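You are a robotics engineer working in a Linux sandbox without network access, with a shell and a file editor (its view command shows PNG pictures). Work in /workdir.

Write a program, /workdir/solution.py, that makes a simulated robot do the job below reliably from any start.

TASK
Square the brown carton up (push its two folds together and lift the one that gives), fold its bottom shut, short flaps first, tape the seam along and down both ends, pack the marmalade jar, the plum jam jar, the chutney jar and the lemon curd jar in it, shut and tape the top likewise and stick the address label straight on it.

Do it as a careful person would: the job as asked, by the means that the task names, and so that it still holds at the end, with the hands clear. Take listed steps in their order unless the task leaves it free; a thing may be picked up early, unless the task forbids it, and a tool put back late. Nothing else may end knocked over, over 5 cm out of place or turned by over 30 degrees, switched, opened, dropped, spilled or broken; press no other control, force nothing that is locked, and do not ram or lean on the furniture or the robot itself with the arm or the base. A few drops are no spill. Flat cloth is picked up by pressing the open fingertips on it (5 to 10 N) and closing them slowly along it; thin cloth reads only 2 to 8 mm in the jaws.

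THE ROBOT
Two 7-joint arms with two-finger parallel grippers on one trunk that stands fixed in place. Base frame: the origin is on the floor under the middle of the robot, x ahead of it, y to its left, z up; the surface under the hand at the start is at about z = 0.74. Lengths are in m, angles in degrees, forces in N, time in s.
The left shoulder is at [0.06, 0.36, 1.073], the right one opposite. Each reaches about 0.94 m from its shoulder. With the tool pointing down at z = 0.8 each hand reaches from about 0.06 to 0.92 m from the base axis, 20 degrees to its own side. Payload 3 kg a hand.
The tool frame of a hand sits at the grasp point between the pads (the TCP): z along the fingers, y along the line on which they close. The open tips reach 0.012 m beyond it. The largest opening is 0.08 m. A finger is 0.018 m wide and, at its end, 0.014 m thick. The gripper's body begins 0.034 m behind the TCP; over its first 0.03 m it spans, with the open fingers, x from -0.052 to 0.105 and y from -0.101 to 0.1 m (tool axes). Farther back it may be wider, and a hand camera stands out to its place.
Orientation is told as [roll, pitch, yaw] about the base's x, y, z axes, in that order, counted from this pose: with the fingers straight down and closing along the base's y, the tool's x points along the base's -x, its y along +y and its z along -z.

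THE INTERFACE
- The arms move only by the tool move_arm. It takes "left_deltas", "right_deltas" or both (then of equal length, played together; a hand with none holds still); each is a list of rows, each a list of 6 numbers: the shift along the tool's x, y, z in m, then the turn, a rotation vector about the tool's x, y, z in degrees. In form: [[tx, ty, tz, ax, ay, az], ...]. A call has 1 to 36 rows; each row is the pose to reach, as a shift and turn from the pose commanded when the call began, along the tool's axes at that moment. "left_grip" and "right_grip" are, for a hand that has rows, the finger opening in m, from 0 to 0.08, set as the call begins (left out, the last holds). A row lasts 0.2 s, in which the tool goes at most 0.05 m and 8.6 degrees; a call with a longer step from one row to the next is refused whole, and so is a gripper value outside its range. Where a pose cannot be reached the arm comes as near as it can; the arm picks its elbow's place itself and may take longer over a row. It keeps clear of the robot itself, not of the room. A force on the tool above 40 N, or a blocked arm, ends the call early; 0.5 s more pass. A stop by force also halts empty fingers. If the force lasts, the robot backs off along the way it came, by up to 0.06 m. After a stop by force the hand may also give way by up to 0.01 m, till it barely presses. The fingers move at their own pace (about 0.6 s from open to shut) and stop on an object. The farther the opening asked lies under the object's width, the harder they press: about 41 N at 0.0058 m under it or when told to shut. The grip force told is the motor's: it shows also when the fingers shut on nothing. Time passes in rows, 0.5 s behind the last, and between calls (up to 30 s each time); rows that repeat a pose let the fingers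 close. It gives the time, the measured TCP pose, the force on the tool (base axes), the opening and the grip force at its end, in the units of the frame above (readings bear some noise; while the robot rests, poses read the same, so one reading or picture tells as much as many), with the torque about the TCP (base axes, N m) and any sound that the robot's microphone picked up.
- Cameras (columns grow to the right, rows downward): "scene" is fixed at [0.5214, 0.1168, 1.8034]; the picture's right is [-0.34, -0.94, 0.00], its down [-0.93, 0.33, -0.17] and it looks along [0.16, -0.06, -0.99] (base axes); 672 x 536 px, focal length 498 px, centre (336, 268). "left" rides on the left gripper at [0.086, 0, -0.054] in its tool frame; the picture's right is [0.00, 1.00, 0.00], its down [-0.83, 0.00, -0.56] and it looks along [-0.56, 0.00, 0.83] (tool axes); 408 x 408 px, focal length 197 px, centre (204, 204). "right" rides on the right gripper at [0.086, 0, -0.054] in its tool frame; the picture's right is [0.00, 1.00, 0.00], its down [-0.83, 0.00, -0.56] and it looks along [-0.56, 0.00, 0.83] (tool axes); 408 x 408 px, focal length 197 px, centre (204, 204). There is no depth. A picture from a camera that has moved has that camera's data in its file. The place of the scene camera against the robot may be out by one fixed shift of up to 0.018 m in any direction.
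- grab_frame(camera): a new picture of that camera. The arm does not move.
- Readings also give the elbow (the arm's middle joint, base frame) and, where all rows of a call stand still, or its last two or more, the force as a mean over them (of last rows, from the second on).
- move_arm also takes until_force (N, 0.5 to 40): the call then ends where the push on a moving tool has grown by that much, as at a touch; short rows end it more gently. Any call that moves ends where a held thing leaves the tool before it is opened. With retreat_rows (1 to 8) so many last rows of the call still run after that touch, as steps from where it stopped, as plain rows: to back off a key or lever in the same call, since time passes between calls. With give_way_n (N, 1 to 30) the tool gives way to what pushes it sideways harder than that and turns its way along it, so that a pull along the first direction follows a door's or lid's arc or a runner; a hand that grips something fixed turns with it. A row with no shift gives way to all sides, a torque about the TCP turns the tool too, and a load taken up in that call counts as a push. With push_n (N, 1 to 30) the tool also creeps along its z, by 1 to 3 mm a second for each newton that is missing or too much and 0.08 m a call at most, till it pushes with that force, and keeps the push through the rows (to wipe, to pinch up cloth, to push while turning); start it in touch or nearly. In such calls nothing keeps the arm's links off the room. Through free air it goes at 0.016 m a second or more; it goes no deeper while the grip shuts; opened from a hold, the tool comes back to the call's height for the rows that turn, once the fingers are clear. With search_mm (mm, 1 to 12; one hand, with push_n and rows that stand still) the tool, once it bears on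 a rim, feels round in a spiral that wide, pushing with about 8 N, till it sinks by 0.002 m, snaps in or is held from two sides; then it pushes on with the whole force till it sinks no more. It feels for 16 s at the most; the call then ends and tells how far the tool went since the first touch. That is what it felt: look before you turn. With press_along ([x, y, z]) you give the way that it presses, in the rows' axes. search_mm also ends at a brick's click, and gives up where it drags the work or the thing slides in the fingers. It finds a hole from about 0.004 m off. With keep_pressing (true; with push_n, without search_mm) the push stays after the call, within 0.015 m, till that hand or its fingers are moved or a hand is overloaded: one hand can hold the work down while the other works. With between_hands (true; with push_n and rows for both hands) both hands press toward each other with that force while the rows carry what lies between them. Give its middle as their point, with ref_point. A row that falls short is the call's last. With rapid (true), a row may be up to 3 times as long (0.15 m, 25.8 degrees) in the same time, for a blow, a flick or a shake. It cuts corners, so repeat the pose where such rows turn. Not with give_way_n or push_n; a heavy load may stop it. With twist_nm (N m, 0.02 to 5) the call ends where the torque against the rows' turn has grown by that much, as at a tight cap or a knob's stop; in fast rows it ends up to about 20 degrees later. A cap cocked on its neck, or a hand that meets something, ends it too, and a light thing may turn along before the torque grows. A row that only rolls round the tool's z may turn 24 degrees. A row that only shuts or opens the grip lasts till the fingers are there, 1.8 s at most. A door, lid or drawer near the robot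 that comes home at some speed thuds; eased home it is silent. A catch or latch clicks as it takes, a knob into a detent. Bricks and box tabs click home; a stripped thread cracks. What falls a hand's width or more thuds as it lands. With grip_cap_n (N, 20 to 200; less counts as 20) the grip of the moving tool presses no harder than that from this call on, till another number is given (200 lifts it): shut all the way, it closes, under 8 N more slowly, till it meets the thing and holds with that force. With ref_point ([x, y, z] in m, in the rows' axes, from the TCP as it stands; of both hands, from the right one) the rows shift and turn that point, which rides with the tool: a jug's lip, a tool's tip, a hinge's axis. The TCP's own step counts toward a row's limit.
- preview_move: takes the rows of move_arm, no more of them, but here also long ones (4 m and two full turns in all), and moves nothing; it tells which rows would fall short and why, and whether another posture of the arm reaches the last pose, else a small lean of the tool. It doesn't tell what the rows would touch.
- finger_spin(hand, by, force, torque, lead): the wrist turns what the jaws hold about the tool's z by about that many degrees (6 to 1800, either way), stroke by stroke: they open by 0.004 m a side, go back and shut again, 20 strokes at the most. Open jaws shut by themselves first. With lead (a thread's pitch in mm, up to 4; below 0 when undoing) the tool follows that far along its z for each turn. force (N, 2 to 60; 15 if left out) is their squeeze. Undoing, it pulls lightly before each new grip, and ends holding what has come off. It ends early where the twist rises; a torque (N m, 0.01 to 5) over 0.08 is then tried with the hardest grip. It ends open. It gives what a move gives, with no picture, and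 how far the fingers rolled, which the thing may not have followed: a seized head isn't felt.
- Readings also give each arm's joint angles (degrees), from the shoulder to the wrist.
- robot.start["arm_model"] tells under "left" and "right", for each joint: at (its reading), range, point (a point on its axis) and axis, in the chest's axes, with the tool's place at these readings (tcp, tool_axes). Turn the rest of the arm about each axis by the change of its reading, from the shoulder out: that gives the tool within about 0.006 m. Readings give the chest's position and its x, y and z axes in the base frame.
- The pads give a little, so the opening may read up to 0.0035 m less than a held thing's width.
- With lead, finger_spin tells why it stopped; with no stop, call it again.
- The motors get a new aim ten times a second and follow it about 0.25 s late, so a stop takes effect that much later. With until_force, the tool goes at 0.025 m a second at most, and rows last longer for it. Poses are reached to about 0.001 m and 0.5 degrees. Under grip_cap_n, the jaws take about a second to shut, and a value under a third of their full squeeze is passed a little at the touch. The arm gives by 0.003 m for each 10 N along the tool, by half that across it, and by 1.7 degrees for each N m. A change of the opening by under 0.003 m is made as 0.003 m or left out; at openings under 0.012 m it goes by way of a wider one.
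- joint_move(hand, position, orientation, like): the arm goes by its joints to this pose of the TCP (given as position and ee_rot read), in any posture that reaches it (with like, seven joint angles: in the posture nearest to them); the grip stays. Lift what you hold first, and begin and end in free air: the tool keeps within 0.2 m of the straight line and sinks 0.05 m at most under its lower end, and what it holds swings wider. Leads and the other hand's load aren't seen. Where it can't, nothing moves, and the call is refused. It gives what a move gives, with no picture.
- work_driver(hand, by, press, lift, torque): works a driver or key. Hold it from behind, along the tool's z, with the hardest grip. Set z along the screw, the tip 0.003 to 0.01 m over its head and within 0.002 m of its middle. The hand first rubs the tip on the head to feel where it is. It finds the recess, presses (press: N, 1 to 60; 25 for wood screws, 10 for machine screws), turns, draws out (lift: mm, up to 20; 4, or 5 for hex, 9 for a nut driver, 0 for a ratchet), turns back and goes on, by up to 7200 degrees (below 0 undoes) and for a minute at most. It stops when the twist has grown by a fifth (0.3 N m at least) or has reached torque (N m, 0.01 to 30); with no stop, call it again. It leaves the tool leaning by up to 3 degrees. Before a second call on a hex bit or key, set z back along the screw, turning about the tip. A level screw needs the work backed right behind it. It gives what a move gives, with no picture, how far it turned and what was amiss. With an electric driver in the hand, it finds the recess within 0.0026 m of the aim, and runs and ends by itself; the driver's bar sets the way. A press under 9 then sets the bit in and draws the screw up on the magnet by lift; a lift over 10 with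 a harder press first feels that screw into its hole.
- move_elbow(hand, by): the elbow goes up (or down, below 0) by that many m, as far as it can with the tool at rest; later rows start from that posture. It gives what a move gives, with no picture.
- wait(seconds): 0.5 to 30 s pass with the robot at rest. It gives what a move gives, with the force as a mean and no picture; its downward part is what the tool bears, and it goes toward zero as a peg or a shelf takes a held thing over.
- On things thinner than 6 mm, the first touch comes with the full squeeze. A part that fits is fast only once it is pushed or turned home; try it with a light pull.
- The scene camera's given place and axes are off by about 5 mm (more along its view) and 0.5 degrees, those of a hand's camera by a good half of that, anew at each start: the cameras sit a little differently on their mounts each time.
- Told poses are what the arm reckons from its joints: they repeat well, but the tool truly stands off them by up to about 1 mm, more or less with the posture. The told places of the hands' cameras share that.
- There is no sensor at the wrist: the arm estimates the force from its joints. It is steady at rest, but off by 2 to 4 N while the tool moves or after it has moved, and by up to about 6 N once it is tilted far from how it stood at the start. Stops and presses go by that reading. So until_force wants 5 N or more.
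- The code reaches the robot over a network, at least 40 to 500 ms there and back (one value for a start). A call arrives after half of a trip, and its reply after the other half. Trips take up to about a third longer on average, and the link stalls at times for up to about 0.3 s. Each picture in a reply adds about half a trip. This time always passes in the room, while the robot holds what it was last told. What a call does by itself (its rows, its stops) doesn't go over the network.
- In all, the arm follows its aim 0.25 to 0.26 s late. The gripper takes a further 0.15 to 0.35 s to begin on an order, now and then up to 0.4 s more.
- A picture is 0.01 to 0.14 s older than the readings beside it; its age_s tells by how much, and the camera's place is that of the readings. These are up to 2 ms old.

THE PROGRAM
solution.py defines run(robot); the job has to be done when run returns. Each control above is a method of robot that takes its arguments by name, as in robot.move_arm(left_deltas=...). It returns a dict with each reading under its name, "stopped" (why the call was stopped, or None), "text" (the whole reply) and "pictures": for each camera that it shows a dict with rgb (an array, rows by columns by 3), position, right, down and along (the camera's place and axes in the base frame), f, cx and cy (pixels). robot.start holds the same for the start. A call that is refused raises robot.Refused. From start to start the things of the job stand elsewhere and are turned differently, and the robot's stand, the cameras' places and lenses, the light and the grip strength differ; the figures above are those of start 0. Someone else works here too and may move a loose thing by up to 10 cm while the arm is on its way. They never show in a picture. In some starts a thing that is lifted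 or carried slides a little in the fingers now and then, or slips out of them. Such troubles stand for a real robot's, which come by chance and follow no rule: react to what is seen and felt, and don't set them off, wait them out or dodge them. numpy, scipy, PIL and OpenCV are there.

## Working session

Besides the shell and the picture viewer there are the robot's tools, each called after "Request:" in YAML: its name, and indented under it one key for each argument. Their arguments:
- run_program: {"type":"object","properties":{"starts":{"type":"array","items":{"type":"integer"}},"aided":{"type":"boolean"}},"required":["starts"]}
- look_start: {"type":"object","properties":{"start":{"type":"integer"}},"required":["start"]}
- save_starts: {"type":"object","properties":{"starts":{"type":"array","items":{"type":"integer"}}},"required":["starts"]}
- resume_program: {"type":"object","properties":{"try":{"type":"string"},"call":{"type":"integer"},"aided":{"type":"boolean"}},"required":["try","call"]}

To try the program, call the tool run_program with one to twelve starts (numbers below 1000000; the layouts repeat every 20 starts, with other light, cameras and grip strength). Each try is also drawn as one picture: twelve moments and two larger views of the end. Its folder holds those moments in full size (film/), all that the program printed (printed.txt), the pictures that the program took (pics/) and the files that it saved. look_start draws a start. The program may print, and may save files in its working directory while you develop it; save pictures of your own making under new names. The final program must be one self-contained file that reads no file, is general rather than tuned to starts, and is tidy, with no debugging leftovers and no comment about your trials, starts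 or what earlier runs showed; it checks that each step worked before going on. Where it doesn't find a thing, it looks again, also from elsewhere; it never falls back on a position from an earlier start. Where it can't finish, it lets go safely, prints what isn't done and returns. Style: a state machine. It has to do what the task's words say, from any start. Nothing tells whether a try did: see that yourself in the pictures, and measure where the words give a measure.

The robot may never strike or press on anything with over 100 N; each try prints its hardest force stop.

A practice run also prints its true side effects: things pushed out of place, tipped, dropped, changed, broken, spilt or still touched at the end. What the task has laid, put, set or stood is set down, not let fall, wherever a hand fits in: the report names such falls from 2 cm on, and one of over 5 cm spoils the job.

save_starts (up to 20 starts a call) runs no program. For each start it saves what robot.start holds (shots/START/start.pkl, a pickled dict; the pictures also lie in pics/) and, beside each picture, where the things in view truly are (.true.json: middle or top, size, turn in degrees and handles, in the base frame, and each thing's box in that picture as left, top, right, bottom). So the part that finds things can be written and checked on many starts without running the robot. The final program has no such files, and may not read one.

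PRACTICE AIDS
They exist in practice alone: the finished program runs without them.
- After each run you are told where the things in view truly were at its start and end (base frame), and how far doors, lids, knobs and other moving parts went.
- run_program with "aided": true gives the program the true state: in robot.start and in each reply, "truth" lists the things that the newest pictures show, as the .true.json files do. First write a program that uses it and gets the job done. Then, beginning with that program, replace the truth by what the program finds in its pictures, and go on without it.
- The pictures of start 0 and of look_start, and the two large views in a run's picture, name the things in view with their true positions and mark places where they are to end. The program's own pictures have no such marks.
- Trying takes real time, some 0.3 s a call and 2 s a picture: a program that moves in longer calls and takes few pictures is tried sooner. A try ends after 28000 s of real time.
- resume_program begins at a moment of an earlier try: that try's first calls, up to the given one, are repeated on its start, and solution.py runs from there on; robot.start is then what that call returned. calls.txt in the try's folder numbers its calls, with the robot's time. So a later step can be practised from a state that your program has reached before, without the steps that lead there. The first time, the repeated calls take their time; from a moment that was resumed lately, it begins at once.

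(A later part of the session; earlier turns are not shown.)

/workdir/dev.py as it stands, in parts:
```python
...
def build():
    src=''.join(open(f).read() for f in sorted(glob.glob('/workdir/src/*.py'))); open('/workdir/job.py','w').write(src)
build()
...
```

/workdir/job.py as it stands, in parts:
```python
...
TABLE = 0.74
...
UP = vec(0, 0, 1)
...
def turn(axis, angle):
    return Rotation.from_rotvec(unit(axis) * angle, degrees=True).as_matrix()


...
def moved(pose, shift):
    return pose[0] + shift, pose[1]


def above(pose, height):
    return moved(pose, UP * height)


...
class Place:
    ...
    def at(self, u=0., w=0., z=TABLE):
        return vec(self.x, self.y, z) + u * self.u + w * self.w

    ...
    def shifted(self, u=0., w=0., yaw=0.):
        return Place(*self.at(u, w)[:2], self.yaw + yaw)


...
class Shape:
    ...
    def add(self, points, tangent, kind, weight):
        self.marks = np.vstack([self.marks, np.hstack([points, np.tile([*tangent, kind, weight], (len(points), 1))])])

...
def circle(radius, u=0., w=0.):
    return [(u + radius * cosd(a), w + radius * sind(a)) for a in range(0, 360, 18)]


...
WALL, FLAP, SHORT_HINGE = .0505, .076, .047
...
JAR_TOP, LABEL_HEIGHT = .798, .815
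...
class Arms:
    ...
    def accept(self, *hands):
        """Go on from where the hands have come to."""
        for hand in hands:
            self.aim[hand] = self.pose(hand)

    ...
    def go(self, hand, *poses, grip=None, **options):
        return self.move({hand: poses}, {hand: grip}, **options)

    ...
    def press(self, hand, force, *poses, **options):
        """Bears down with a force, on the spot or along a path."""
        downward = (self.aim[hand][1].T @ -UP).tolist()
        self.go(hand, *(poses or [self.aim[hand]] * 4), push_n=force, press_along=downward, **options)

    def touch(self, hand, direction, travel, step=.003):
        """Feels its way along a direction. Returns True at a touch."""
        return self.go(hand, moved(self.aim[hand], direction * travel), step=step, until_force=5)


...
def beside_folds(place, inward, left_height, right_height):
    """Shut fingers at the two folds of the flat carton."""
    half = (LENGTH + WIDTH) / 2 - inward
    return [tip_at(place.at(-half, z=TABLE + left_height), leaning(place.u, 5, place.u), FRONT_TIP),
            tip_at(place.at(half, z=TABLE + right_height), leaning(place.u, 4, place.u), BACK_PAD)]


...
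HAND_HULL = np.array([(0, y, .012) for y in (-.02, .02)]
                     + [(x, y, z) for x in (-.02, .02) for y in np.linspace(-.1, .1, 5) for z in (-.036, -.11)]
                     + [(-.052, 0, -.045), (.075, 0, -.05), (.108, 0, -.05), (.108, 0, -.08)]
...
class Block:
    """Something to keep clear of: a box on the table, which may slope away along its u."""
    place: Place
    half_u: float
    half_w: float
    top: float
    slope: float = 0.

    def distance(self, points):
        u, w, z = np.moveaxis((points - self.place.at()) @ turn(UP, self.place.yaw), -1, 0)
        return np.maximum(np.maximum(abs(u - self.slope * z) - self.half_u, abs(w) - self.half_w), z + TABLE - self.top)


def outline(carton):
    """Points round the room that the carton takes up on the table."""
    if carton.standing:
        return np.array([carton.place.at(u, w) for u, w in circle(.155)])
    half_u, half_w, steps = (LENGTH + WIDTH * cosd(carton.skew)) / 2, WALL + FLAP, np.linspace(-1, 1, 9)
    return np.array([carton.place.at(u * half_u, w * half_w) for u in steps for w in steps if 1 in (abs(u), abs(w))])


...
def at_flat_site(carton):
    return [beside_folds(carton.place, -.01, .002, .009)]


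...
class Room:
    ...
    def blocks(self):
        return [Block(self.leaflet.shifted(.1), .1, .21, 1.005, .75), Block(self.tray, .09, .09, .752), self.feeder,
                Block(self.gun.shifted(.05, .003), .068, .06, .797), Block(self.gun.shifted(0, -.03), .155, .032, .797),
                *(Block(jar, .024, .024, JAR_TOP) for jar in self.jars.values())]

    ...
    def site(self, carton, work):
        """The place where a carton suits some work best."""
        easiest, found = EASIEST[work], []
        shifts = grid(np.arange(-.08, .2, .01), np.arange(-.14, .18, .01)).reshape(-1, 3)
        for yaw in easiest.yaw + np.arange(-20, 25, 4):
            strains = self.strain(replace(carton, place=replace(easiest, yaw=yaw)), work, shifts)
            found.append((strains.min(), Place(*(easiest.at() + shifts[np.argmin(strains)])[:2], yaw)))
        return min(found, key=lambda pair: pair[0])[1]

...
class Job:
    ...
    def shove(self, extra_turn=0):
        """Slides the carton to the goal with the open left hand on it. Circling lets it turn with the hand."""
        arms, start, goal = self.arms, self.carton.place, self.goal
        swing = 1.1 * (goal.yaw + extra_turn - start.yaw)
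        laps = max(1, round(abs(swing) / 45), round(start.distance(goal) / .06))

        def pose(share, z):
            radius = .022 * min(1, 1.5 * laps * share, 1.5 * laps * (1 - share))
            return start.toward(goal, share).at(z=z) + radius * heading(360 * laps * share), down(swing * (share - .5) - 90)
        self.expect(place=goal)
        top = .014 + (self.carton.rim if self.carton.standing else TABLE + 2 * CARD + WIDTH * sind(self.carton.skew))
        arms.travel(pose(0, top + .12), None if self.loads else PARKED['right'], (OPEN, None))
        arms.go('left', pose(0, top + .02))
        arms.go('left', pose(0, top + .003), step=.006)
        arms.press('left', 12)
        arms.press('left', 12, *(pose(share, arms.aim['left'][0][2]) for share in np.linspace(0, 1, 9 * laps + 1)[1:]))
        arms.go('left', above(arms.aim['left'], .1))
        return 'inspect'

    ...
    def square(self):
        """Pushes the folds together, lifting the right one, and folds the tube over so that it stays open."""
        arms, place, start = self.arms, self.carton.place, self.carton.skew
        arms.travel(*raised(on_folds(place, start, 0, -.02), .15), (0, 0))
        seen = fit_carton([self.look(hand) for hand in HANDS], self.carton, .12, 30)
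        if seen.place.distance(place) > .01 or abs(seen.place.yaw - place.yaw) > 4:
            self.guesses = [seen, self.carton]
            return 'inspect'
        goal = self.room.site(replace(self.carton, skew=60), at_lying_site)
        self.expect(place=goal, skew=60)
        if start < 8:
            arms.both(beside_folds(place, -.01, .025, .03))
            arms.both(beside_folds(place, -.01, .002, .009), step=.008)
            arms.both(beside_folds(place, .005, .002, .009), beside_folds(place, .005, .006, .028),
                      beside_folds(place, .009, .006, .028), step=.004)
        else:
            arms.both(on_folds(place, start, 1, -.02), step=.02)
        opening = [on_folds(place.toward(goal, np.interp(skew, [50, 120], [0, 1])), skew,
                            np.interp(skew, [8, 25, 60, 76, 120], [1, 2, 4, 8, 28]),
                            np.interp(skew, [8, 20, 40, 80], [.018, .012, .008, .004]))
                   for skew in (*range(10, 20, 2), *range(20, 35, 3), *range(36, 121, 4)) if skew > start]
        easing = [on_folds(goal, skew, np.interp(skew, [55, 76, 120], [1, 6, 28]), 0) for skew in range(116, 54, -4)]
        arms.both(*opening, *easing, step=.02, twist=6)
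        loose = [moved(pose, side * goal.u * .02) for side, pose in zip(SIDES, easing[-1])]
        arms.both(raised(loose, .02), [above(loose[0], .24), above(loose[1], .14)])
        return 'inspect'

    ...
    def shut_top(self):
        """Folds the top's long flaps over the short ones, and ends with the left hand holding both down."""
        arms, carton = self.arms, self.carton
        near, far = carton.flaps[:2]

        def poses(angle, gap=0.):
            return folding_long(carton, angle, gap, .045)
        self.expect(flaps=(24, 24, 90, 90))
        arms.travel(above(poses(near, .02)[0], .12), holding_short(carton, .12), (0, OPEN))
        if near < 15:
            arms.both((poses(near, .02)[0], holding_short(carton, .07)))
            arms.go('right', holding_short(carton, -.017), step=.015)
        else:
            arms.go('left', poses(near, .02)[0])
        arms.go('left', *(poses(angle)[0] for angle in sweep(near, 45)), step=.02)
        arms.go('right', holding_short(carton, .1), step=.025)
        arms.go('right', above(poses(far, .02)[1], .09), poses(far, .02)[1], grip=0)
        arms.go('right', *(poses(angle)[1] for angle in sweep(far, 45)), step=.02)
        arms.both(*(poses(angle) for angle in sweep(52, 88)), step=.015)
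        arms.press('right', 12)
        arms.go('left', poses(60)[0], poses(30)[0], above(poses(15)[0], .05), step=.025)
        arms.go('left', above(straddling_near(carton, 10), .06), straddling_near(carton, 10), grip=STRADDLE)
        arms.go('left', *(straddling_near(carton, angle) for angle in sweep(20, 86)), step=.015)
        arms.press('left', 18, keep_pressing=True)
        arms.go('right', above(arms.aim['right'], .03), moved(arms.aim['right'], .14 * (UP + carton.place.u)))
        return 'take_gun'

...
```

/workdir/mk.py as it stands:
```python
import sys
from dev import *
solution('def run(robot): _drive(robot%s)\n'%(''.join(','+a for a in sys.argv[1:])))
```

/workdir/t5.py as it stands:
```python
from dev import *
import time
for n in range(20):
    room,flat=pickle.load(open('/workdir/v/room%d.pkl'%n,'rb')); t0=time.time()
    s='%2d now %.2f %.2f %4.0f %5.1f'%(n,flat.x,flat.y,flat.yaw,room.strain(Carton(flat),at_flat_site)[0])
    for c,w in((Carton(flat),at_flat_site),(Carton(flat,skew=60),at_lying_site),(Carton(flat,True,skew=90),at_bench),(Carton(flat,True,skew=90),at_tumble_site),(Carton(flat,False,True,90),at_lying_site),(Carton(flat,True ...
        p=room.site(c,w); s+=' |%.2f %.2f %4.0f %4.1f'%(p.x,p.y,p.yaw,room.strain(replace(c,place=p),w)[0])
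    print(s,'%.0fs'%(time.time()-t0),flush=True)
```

View /workdir/v/a.png

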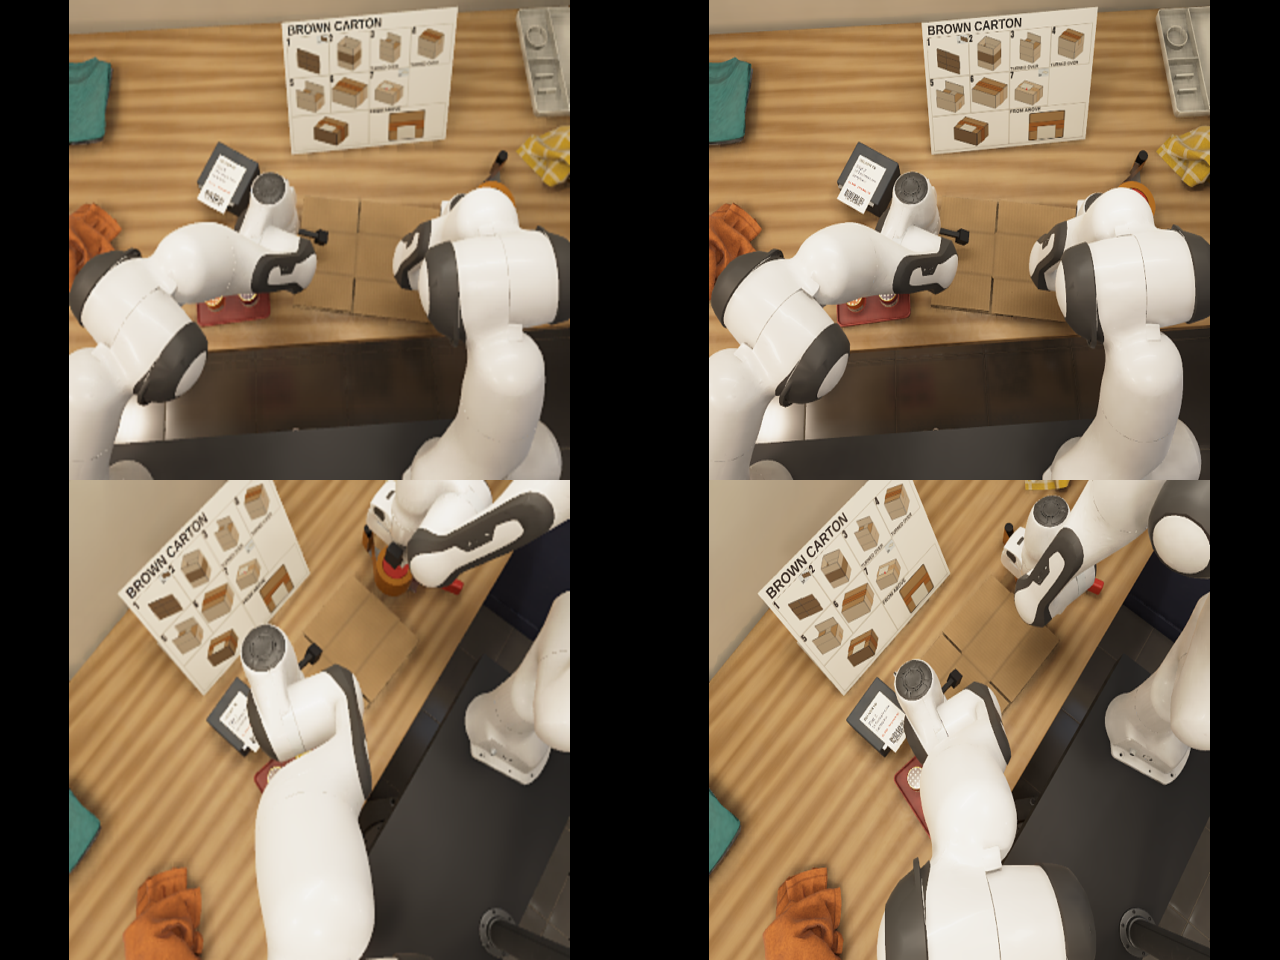

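```bash
cd /workdir; cat > ed.py <<'EOF'
import glob
def rep(old,new,count=1):
    hits=[f for f in sorted(glob.glob('/workdir/src/*.py')) if old in open(f).read()]
    assert len(hits)==1,(hits,old)
    s=open(hits[0]).read(); assert count==0 or s.count(old)==count,(s.count(old),old)
    open(hits[0],'w').write(s.replace(old,new))
EOF
python3 - <<'EOF'
from ed import rep
rep('''    def touch(self, hand''','''    def let_up(self, hand, height):
        """Ends a press. The arm gave way under it, so its aim is read anew once it rests in the air."""
        self.go(hand, *[above(self.aim[hand], height)] * 4, step=.03)
        self.accept(hand)

    def touch(self, hand''')
rep("arms.go('left', above(arms.aim['left'], .1))","arms.let_up('left', .08)",2)
rep("        arms.go('right', above(arms.aim['right'], .03), moved(arms.aim['right'], .14 * (UP + carton.place.u)))","        arms.let_up('right', .03)\n        arms.go('right', moved(arms.aim['right'], .12 * (UP + carton.place.u)))")
rep("laps = max(1, round(abs(swing) / 45), round(start.distance(goal) / .06))","laps = max(2, round(abs(swing) / 25))")
rep("radius = .022 * min(","radius = .014 * min(")
rep("beside_folds(place, -.01, .002, .009)","beside_folds(place, -.008, .003, .009)")
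rep("beside_folds(place, -.01, .025, .03)","beside_folds(place, -.008, .025, .03)")
rep("beside_folds(carton.place, -.01, .002, .009)","beside_folds(carton.place, -.008, .003, .009)")
rep("beside_folds(place, .005, .002, .009)","beside_folds(place, .005, .003, .009)")
rep('''    slope: float = 0.

    def distance(self, points):
        u, w, z = np.moveaxis((points - self.place.at()) @ turn(UP, self.place.yaw), -1, 0)
        return np.maximum(np.maximum(abs(u - self.slope * z) - self.half_u, abs(w) - self.half_w), z + TABLE - self.top)
''','''    rounding: float = .02
    slope: float = 0.

    def distance(self, points):
        u, w, z = np.moveaxis((points - self.place.at()) @ turn(UP, self.place.yaw), -1, 0)
        beyond = abs(u - self.slope * z) - self.half_u, abs(w) - self.half_w
        return np.maximum(np.hypot(*np.maximum(np.add(beyond, self.rounding), 0)) - self.rounding, z + TABLE - self.top)
''')
rep('a box on the table, which may slope','a box with rounded corners, which may slope')
rep('''        return [Block(self.leaflet.shifted(.1), .1, .21, 1.005, .75), Block(self.tray, .09, .09, .752), self.feeder,
                Block(self.gun.shifted(.05, .003), .068, .06, .797), Block(self.gun.shifted(0, -.03), .155, .032, .797),
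                *(Block(jar, .024, .024, JAR_TOP) for jar in self.jars.values())]''','''        return [Block(self.leaflet.shifted(.1), .1, .215, 1.005, slope=.75), Block(self.tray, .09, .09, .752), self.feeder,
                Block(self.gun.shifted(.038, .009), .054, .054, .797, .054), Block(self.gun.shifted(.09, -.04), .066, .024, .797),
                Block(self.gun.shifted(-.085, -.017), .07, .02, .781),
                *(Block(jar, .024, .024, JAR_TOP, .024) for jar in self.jars.values())]''')
rep("np.linspace(-.1, .1, 5)","np.linspace(-.1, .1, 9)")
rep("WALL + FLAP, np.linspace(-1, 1, 9)","WALL + FLAP, np.linspace(-1, 1, 17)")
rep("for u, w in circle(.155)","for u, w in circle(.15)")
rep("np.arange(-20, 25, 4)","np.arange(-32, 21, 4)")
EOF
python3 t5.py; python3 mk.py "resume=('055_start5',79)" setbacks=0
```

```text
 0 now 0.72 -0.25  -79  53.0 |0.62 -0.22 -100  9.6 |0.62 -0.22 -113  8.2 |0.62 -0.19 -119 15.1 |0.62 -0.22 -104 12.9 |0.62 -0.22 -101 12.2 |0.61 -0.22 -119 16.2 |0.62 -0.20 -110 15.1 10s
 1 now 0.52 -0.21 -115  13.4 |0.50 -0.19 -100  0.2 |0.51 -0.22 -113  0.0 |0.47 -0.22 -119  0.0 |0.48 -0.22 -104  0.0 |0.51 -0.23 -113  0.0 |0.48 -0.22 -119  0.1 |0.47 -0.22 -114  0.0 9s
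 2 now 0.50 -0.21 -103  25.5 |0.50 -0.24 -100  0.1 |0.50 -0.24 -113  0.1 |0.47 -0.22 -119  0.0 |0.49 -0.24 -104  0.1 |0.50 -0.19 -113  0.2 |0.48 -0.24 -119  0.1 |0.47 -0.22 -114  0.0 9s
 3 now 0.53 -0.27  -95   4.3 |0.50 -0.22 -100  0.0 |0.51 -0.22 -113  0.0 |0.47 -0.22 -119  0.0 |0.48 -0.22 -104  0.0 |0.51 -0.24 -113  0.1 |0.48 -0.22 -119  0.1 |0.47 -0.22 -114  0.0 9s
 4 now 0.52 -0.30 -104   1.9 |0.50 -0.29 -100  1.0 |0.52 -0.27 -117  0.9 |0.47 -0.24 -119  0.1 |0.48 -0.24 -104  0.1 |0.54 -0.22 -113  0.7 |0.46 -0.23 -115  0.4 |0.47 -0.24 -114  0.1 9s
 5 now 0.51 -0.26  -77  30.5 |0.52 -0.22 -100  0.3 |0.51 -0.22 -113  0.0 |0.47 -0.22 -119  0.0 |0.48 -0.24 -104  0.1 |0.51 -0.24 -113  0.1 |0.48 -0.22 -119  0.1 |0.47 -0.22 -114  0.0 9s
 6 now 0.41 -0.22  -90  15.8 |0.50 -0.22 -100  0.3 |0.48 -0.22 -113  0.6 |0.47 -0.22 -119  0.0 |0.48 -0.22 -104  0.0 |0.48 -0.23 -109  0.9 |0.48 -0.22 -119  0.1 |0.47 -0.22 -114  0.0 9s
 7 now 0.54 -0.29  -73  16.9 |0.49 -0.25 -100  0.2 |0.51 -0.26 -113  0.3 |0.47 -0.22 -119  0.0 |0.49 -0.25 -104  0.2 |0.50 -0.21 -113  0.1 |0.47 -0.27 -119  0.5 |0.47 -0.22 -114  0.0 9s
 8 now 0.43 -0.23  -99   3.2 |0.50 -0.22 -100  0.0 |0.51 -0.22 -113  0.0 |0.47 -0.22 -119  0.0 |0.48 -0.22 -104  0.0 |0.51 -0.22 -113  0.0 |0.48 -0.22 -119  0.1 |0.47 -0.22 -114  0.0 9s
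 9 now 0.43 -0.22  -98  18.3 |0.50 -0.27 -100  0.8 |0.51 -0.26 -113  0.3 |0.47 -0.22 -119  0.0 |0.46 -0.22 -104  0.3 |0.50 -0.27 -113  0.6 |0.47 -0.25 -119  0.2 |0.47 -0.22 -114  0.0 8s
10 now 0.44 -0.24 -109  29.0 |0.50 -0.23 -100  0.3 |0.51 -0.22 -113  0.0 |0.47 -0.22 -119  0.0 |0.48 -0.23 -104  0.0 |0.51 -0.23 -113  0.0 |0.46 -0.25 -119  0.6 |0.47 -0.22 -114  0.0 8s
11 now 0.45 -0.28    2 214.6 |0.53 -0.26 -100  1.2 |0.51 -0.25 -113  0.2 |0.47 -0.22 -119  0.0 |0.48 -0.22 -104  0.0 |0.50 -0.24 -113  0.1 |0.47 -0.26 -119  0.3 |0.47 -0.22 -114  0.0 8s
12 now 0.41 -0.27  -84  36.5 |0.46 -0.26 -100 26.5 |0.50 -0.28 -113  0.8 |0.47 -0.22 -119  0.0 |0.48 -0.22 -104  0.0 |0.50 -0.23 -113  0.1 |0.47 -0.28 -123  1.1 |0.47 -0.23 -114  0.0 8s
13 now 0.50 -0.11 -106   3.1 |0.47 -0.12 -100  2.6 |0.50 -0.14 -113  1.4 |0.47 -0.20 -119  0.1 |0.48 -0.20 -104  0.1 |0.51 -0.17 -113  0.5 |0.47 -0.20 -115  0.4 |0.47 -0.20 -114  0.1 8s
14 now 0.51 -0.20  -74  14.3 |0.50 -0.21 -100  0.0 |0.51 -0.22 -113  0.0 |0.47 -0.22 -119  0.0 |0.48 -0.22 -104  0.0 |0.51 -0.22 -113  0.0 |0.48 -0.22 -119  0.1 |0.47 -0.22 -114  0.0 9s
15 now 0.41 -0.22  -90   6.6 |0.49 -0.22 -100  0.4 |0.48 -0.22 -113  0.6 |0.47 -0.22 -119  0.0 |0.48 -0.22 -104  0.0 |0.48 -0.23 -109  0.9 |0.48 -0.22 -119  0.1 |0.47 -0.22 -114  0.0 8s
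16 now 0.47 -0.28  -76  76.3 |0.50 -0.33 -100  2.8 |0.51 -0.32 -113  2.0 |0.47 -0.24 -119  0.1 |0.47 -0.25 -104  0.2 |0.54 -0.23 -109  0.9 |0.50 -0.23 -123  0.9 |0.47 -0.24 -114  0.1 8s
17 now 0.38 -0.32 -100  13.2 |0.48 -0.32 -100  2.3 |0.49 -0.30 -113  1.6 |0.47 -0.25 -119  0.2 |0.47 -0.25 -104  0.3 |0.48 -0.26 -113  0.9 |0.50 -0.25 -123  1.1 |0.48 -0.25 -114  0.2 8s
18 now 0.40 -0.26  -98  31.4 |0.49 -0.22 -100  0.4 |0.50 -0.22 -113  0.1 |0.47 -0.22 -119  0.0 |0.48 -0.22 -104  0.0 |0.49 -0.22 -113  0.3 |0.47 -0.24 -119  0.1 |0.47 -0.22 -114  0.0 8s
19 now 0.55 -0.17  -58  39.8 |0.50 -0.22 -100  0.0 |0.51 -0.22 -113  0.0 |0.47 -0.22 -119  0.0 |0.48 -0.22 -104  0.0 |0.50 -0.22 -113  0.1 |0.48 -0.22 -119  0.1 |0.47 -0.22 -114  0.0 8s
```

Request:
resume_program:
  try: "055_start5"
  call: 79
  aided: true

```text
start 5: the program ran to its end; ended at 423 s after 128 calls; force stops 0; side effects: none; picture: runs/056_start5/film.png
truly, at the start (base frame, m): brown carton middle [0.498, -0.186, 0.742], turned -77.0 degrees; marmalade jar middle [0.458, 0.146, 0.771], turned -103.0 degrees; brown carton inside top [0.454, -0.196, 0.818], turned -77.0 degrees; plum jam jar middle [0.456, 0.064, 0.771], turned -94.0 degrees; chutney jar middle [0.54, 0.145, 0.771], turned -85.0 degrees; lemon curd jar middle [0.538, 0.063, 0.771], turned -76.0 degrees; address label middle [0.644, 0.118, 0.815], turned -87.0 degrees; brown carton back top flap middle [0.617, -0.312, 0.751], turned to 0.0 degrees (shut 90.0, open 0.0); carton leaflet middle [0.861, -0.288, 0.873], turned -82.0 degrees; brown carton right top flap middle [0.62, -0.343, 0.744], turned to -0.0 degrees (shut 90.0, open 0.0); brown carton back wall middle [0.531, -0.332, 0.751], turned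 to 178.0 degrees (shut 90.0, open 0.0); label feeder middle [0.67, 0.12, 0.777], turned -87.0 degrees; brown carton front top flap middle [0.584, -0.166, 0.742], turned to 0.0 degrees (shut 90.0, open 0.0); brown carton right wall middle [0.538, -0.362, 0.744], turned to 2.0 degrees (shut 90.0, open 0.0); brown carton left top flap middle [0.574, -0.138, 0.748], turned to 0.0 degrees (shut 90.0, open 0.0); brown carton left wall middle [0.491, -0.156, 0.748], turned to 2.0 degrees (shut 90.0, open 0.0)
truly, at the end (base frame, m): brown carton middle [0.551, -0.236, 0.866], turned 77.0 degrees; marmalade jar middle [0.458, 0.146, 0.771], turned -103.0 degrees; brown carton inside top [0.476, -0.219, 0.911], turned 77.0 degrees; plum jam jar middle [0.456, 0.064, 0.771], turned -94.0 degrees; chutney jar middle [0.54, 0.145, 0.771], turned -85.0 degrees; lemon curd jar middle [0.538, 0.063, 0.771], turned -76.0 degrees; address label middle [0.644, 0.118, 0.815], turned -87.0 degrees; brown carton right bottom flap middle [0.491, -0.148, 0.913], turned to 90.0 degrees (shut 90.0, open 0.0); brown carton back bottom flap middle [0.44, -0.203, 0.917], turned to 90.3 degrees (shut 90.0, open 0.0); brown carton front bottom flap middle [0.514, -0.227, 0.917], turned to 90.3 degrees (shut 90.0, open 0.0); brown carton right wall middle [0.502, -0.111, 0.866], turned to 87.4 degrees (shut 90.0, open 0.0); brown carton back wall middle [0.403, -0.194, 0.866], turned to 92.6 degrees (shut 90.0, open 0.0); brown carton left wall middle [0.452, -0.319, 0.866], turned to 87.4 degrees (shut 90.0, open 0.0); red tape gun middle [0.596, -0.565, 0.774], turned 4.0 degrees; brown carton right top flap middle [0.502, -0.112, 0.782], turned to 0.9 degrees (shut 90.0, open 0.0); brown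 carton left top flap middle [0.452, -0.32, 0.782], turned to -1.0 degrees (shut 90.0, open 0.0)
truly, parts that move: brown carton back top flap turns from 90 (shut) to 0 (open) degrees: 0 at the start, -0.5 to 5.7 on the way, -0.3 at the end; brown carton right top flap turns from 90 (shut) to 0 (open) degrees: -0 at the start, -0 to 1.2 on the way, 0.9 at the end; brown carton back wall turns from 90 (shut) to 0 (open) degrees: 178 at the start, 78.2 to 178 on the way, 92.6 at the end; brown carton front top flap turns from 90 (shut) to 0 (open) degrees: 0 at the start, -0.4 to 1.9 on the way, 1.9 at the end; brown carton right wall turns from 90 (shut) to 0 (open) degrees: 2 at the start, 2 to 101.8 on the way, 87.4 at the end; brown carton left top flap turns from 90 (shut) to 0 (open) degrees: 0 at the start, -1 to 0 on the way, -1 at the end; brown carton left wall turns from 90 (shut) to 0 (open) degrees: 2 at the start, 2 to 101.8 on the way, 87.4 at the end; brown carton back bottom flap turns from 90 (shut) to 0 (open) degrees: 0 at the start, -12.4 to 90.3 on the way, 90.3 at the end
return_gun: stopped in row 12 (right hand): the held thing left the tool; the commanded pose is now the measured one
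halted at recover call 207
survey shove shove shove square stand fold_short fold_long hold_down survey take_gun lay_tape return_gun hold_down take_gun lay_tape turn_round hold_down lay_tape return_gun hold_down take_gun lay_tape return_gun recover
```

```bash
cd /workdir; ls; wc -l src/*
```

```text
__pycache__
cam.py
col.py
dev.py
ed.py
exp_pinch.py
job.py
kin.py
layouts.py
lib.py
m.py
maps.py
mk.py
mont.py
pics
runs
shots
solution.py
spy.py
src
start0
steps.py
t1.py
t2.py
t3.py
t4.py
t5.py
v
  139 src/a_base.py
  146 src/b_pic.py
  100 src/c_match.py
  156 src/d_things.py
  124 src/e_arms.py
  149 src/f_poses.py
  116 src/g_room.py
  507 src/h_job.py
 1437 total
```

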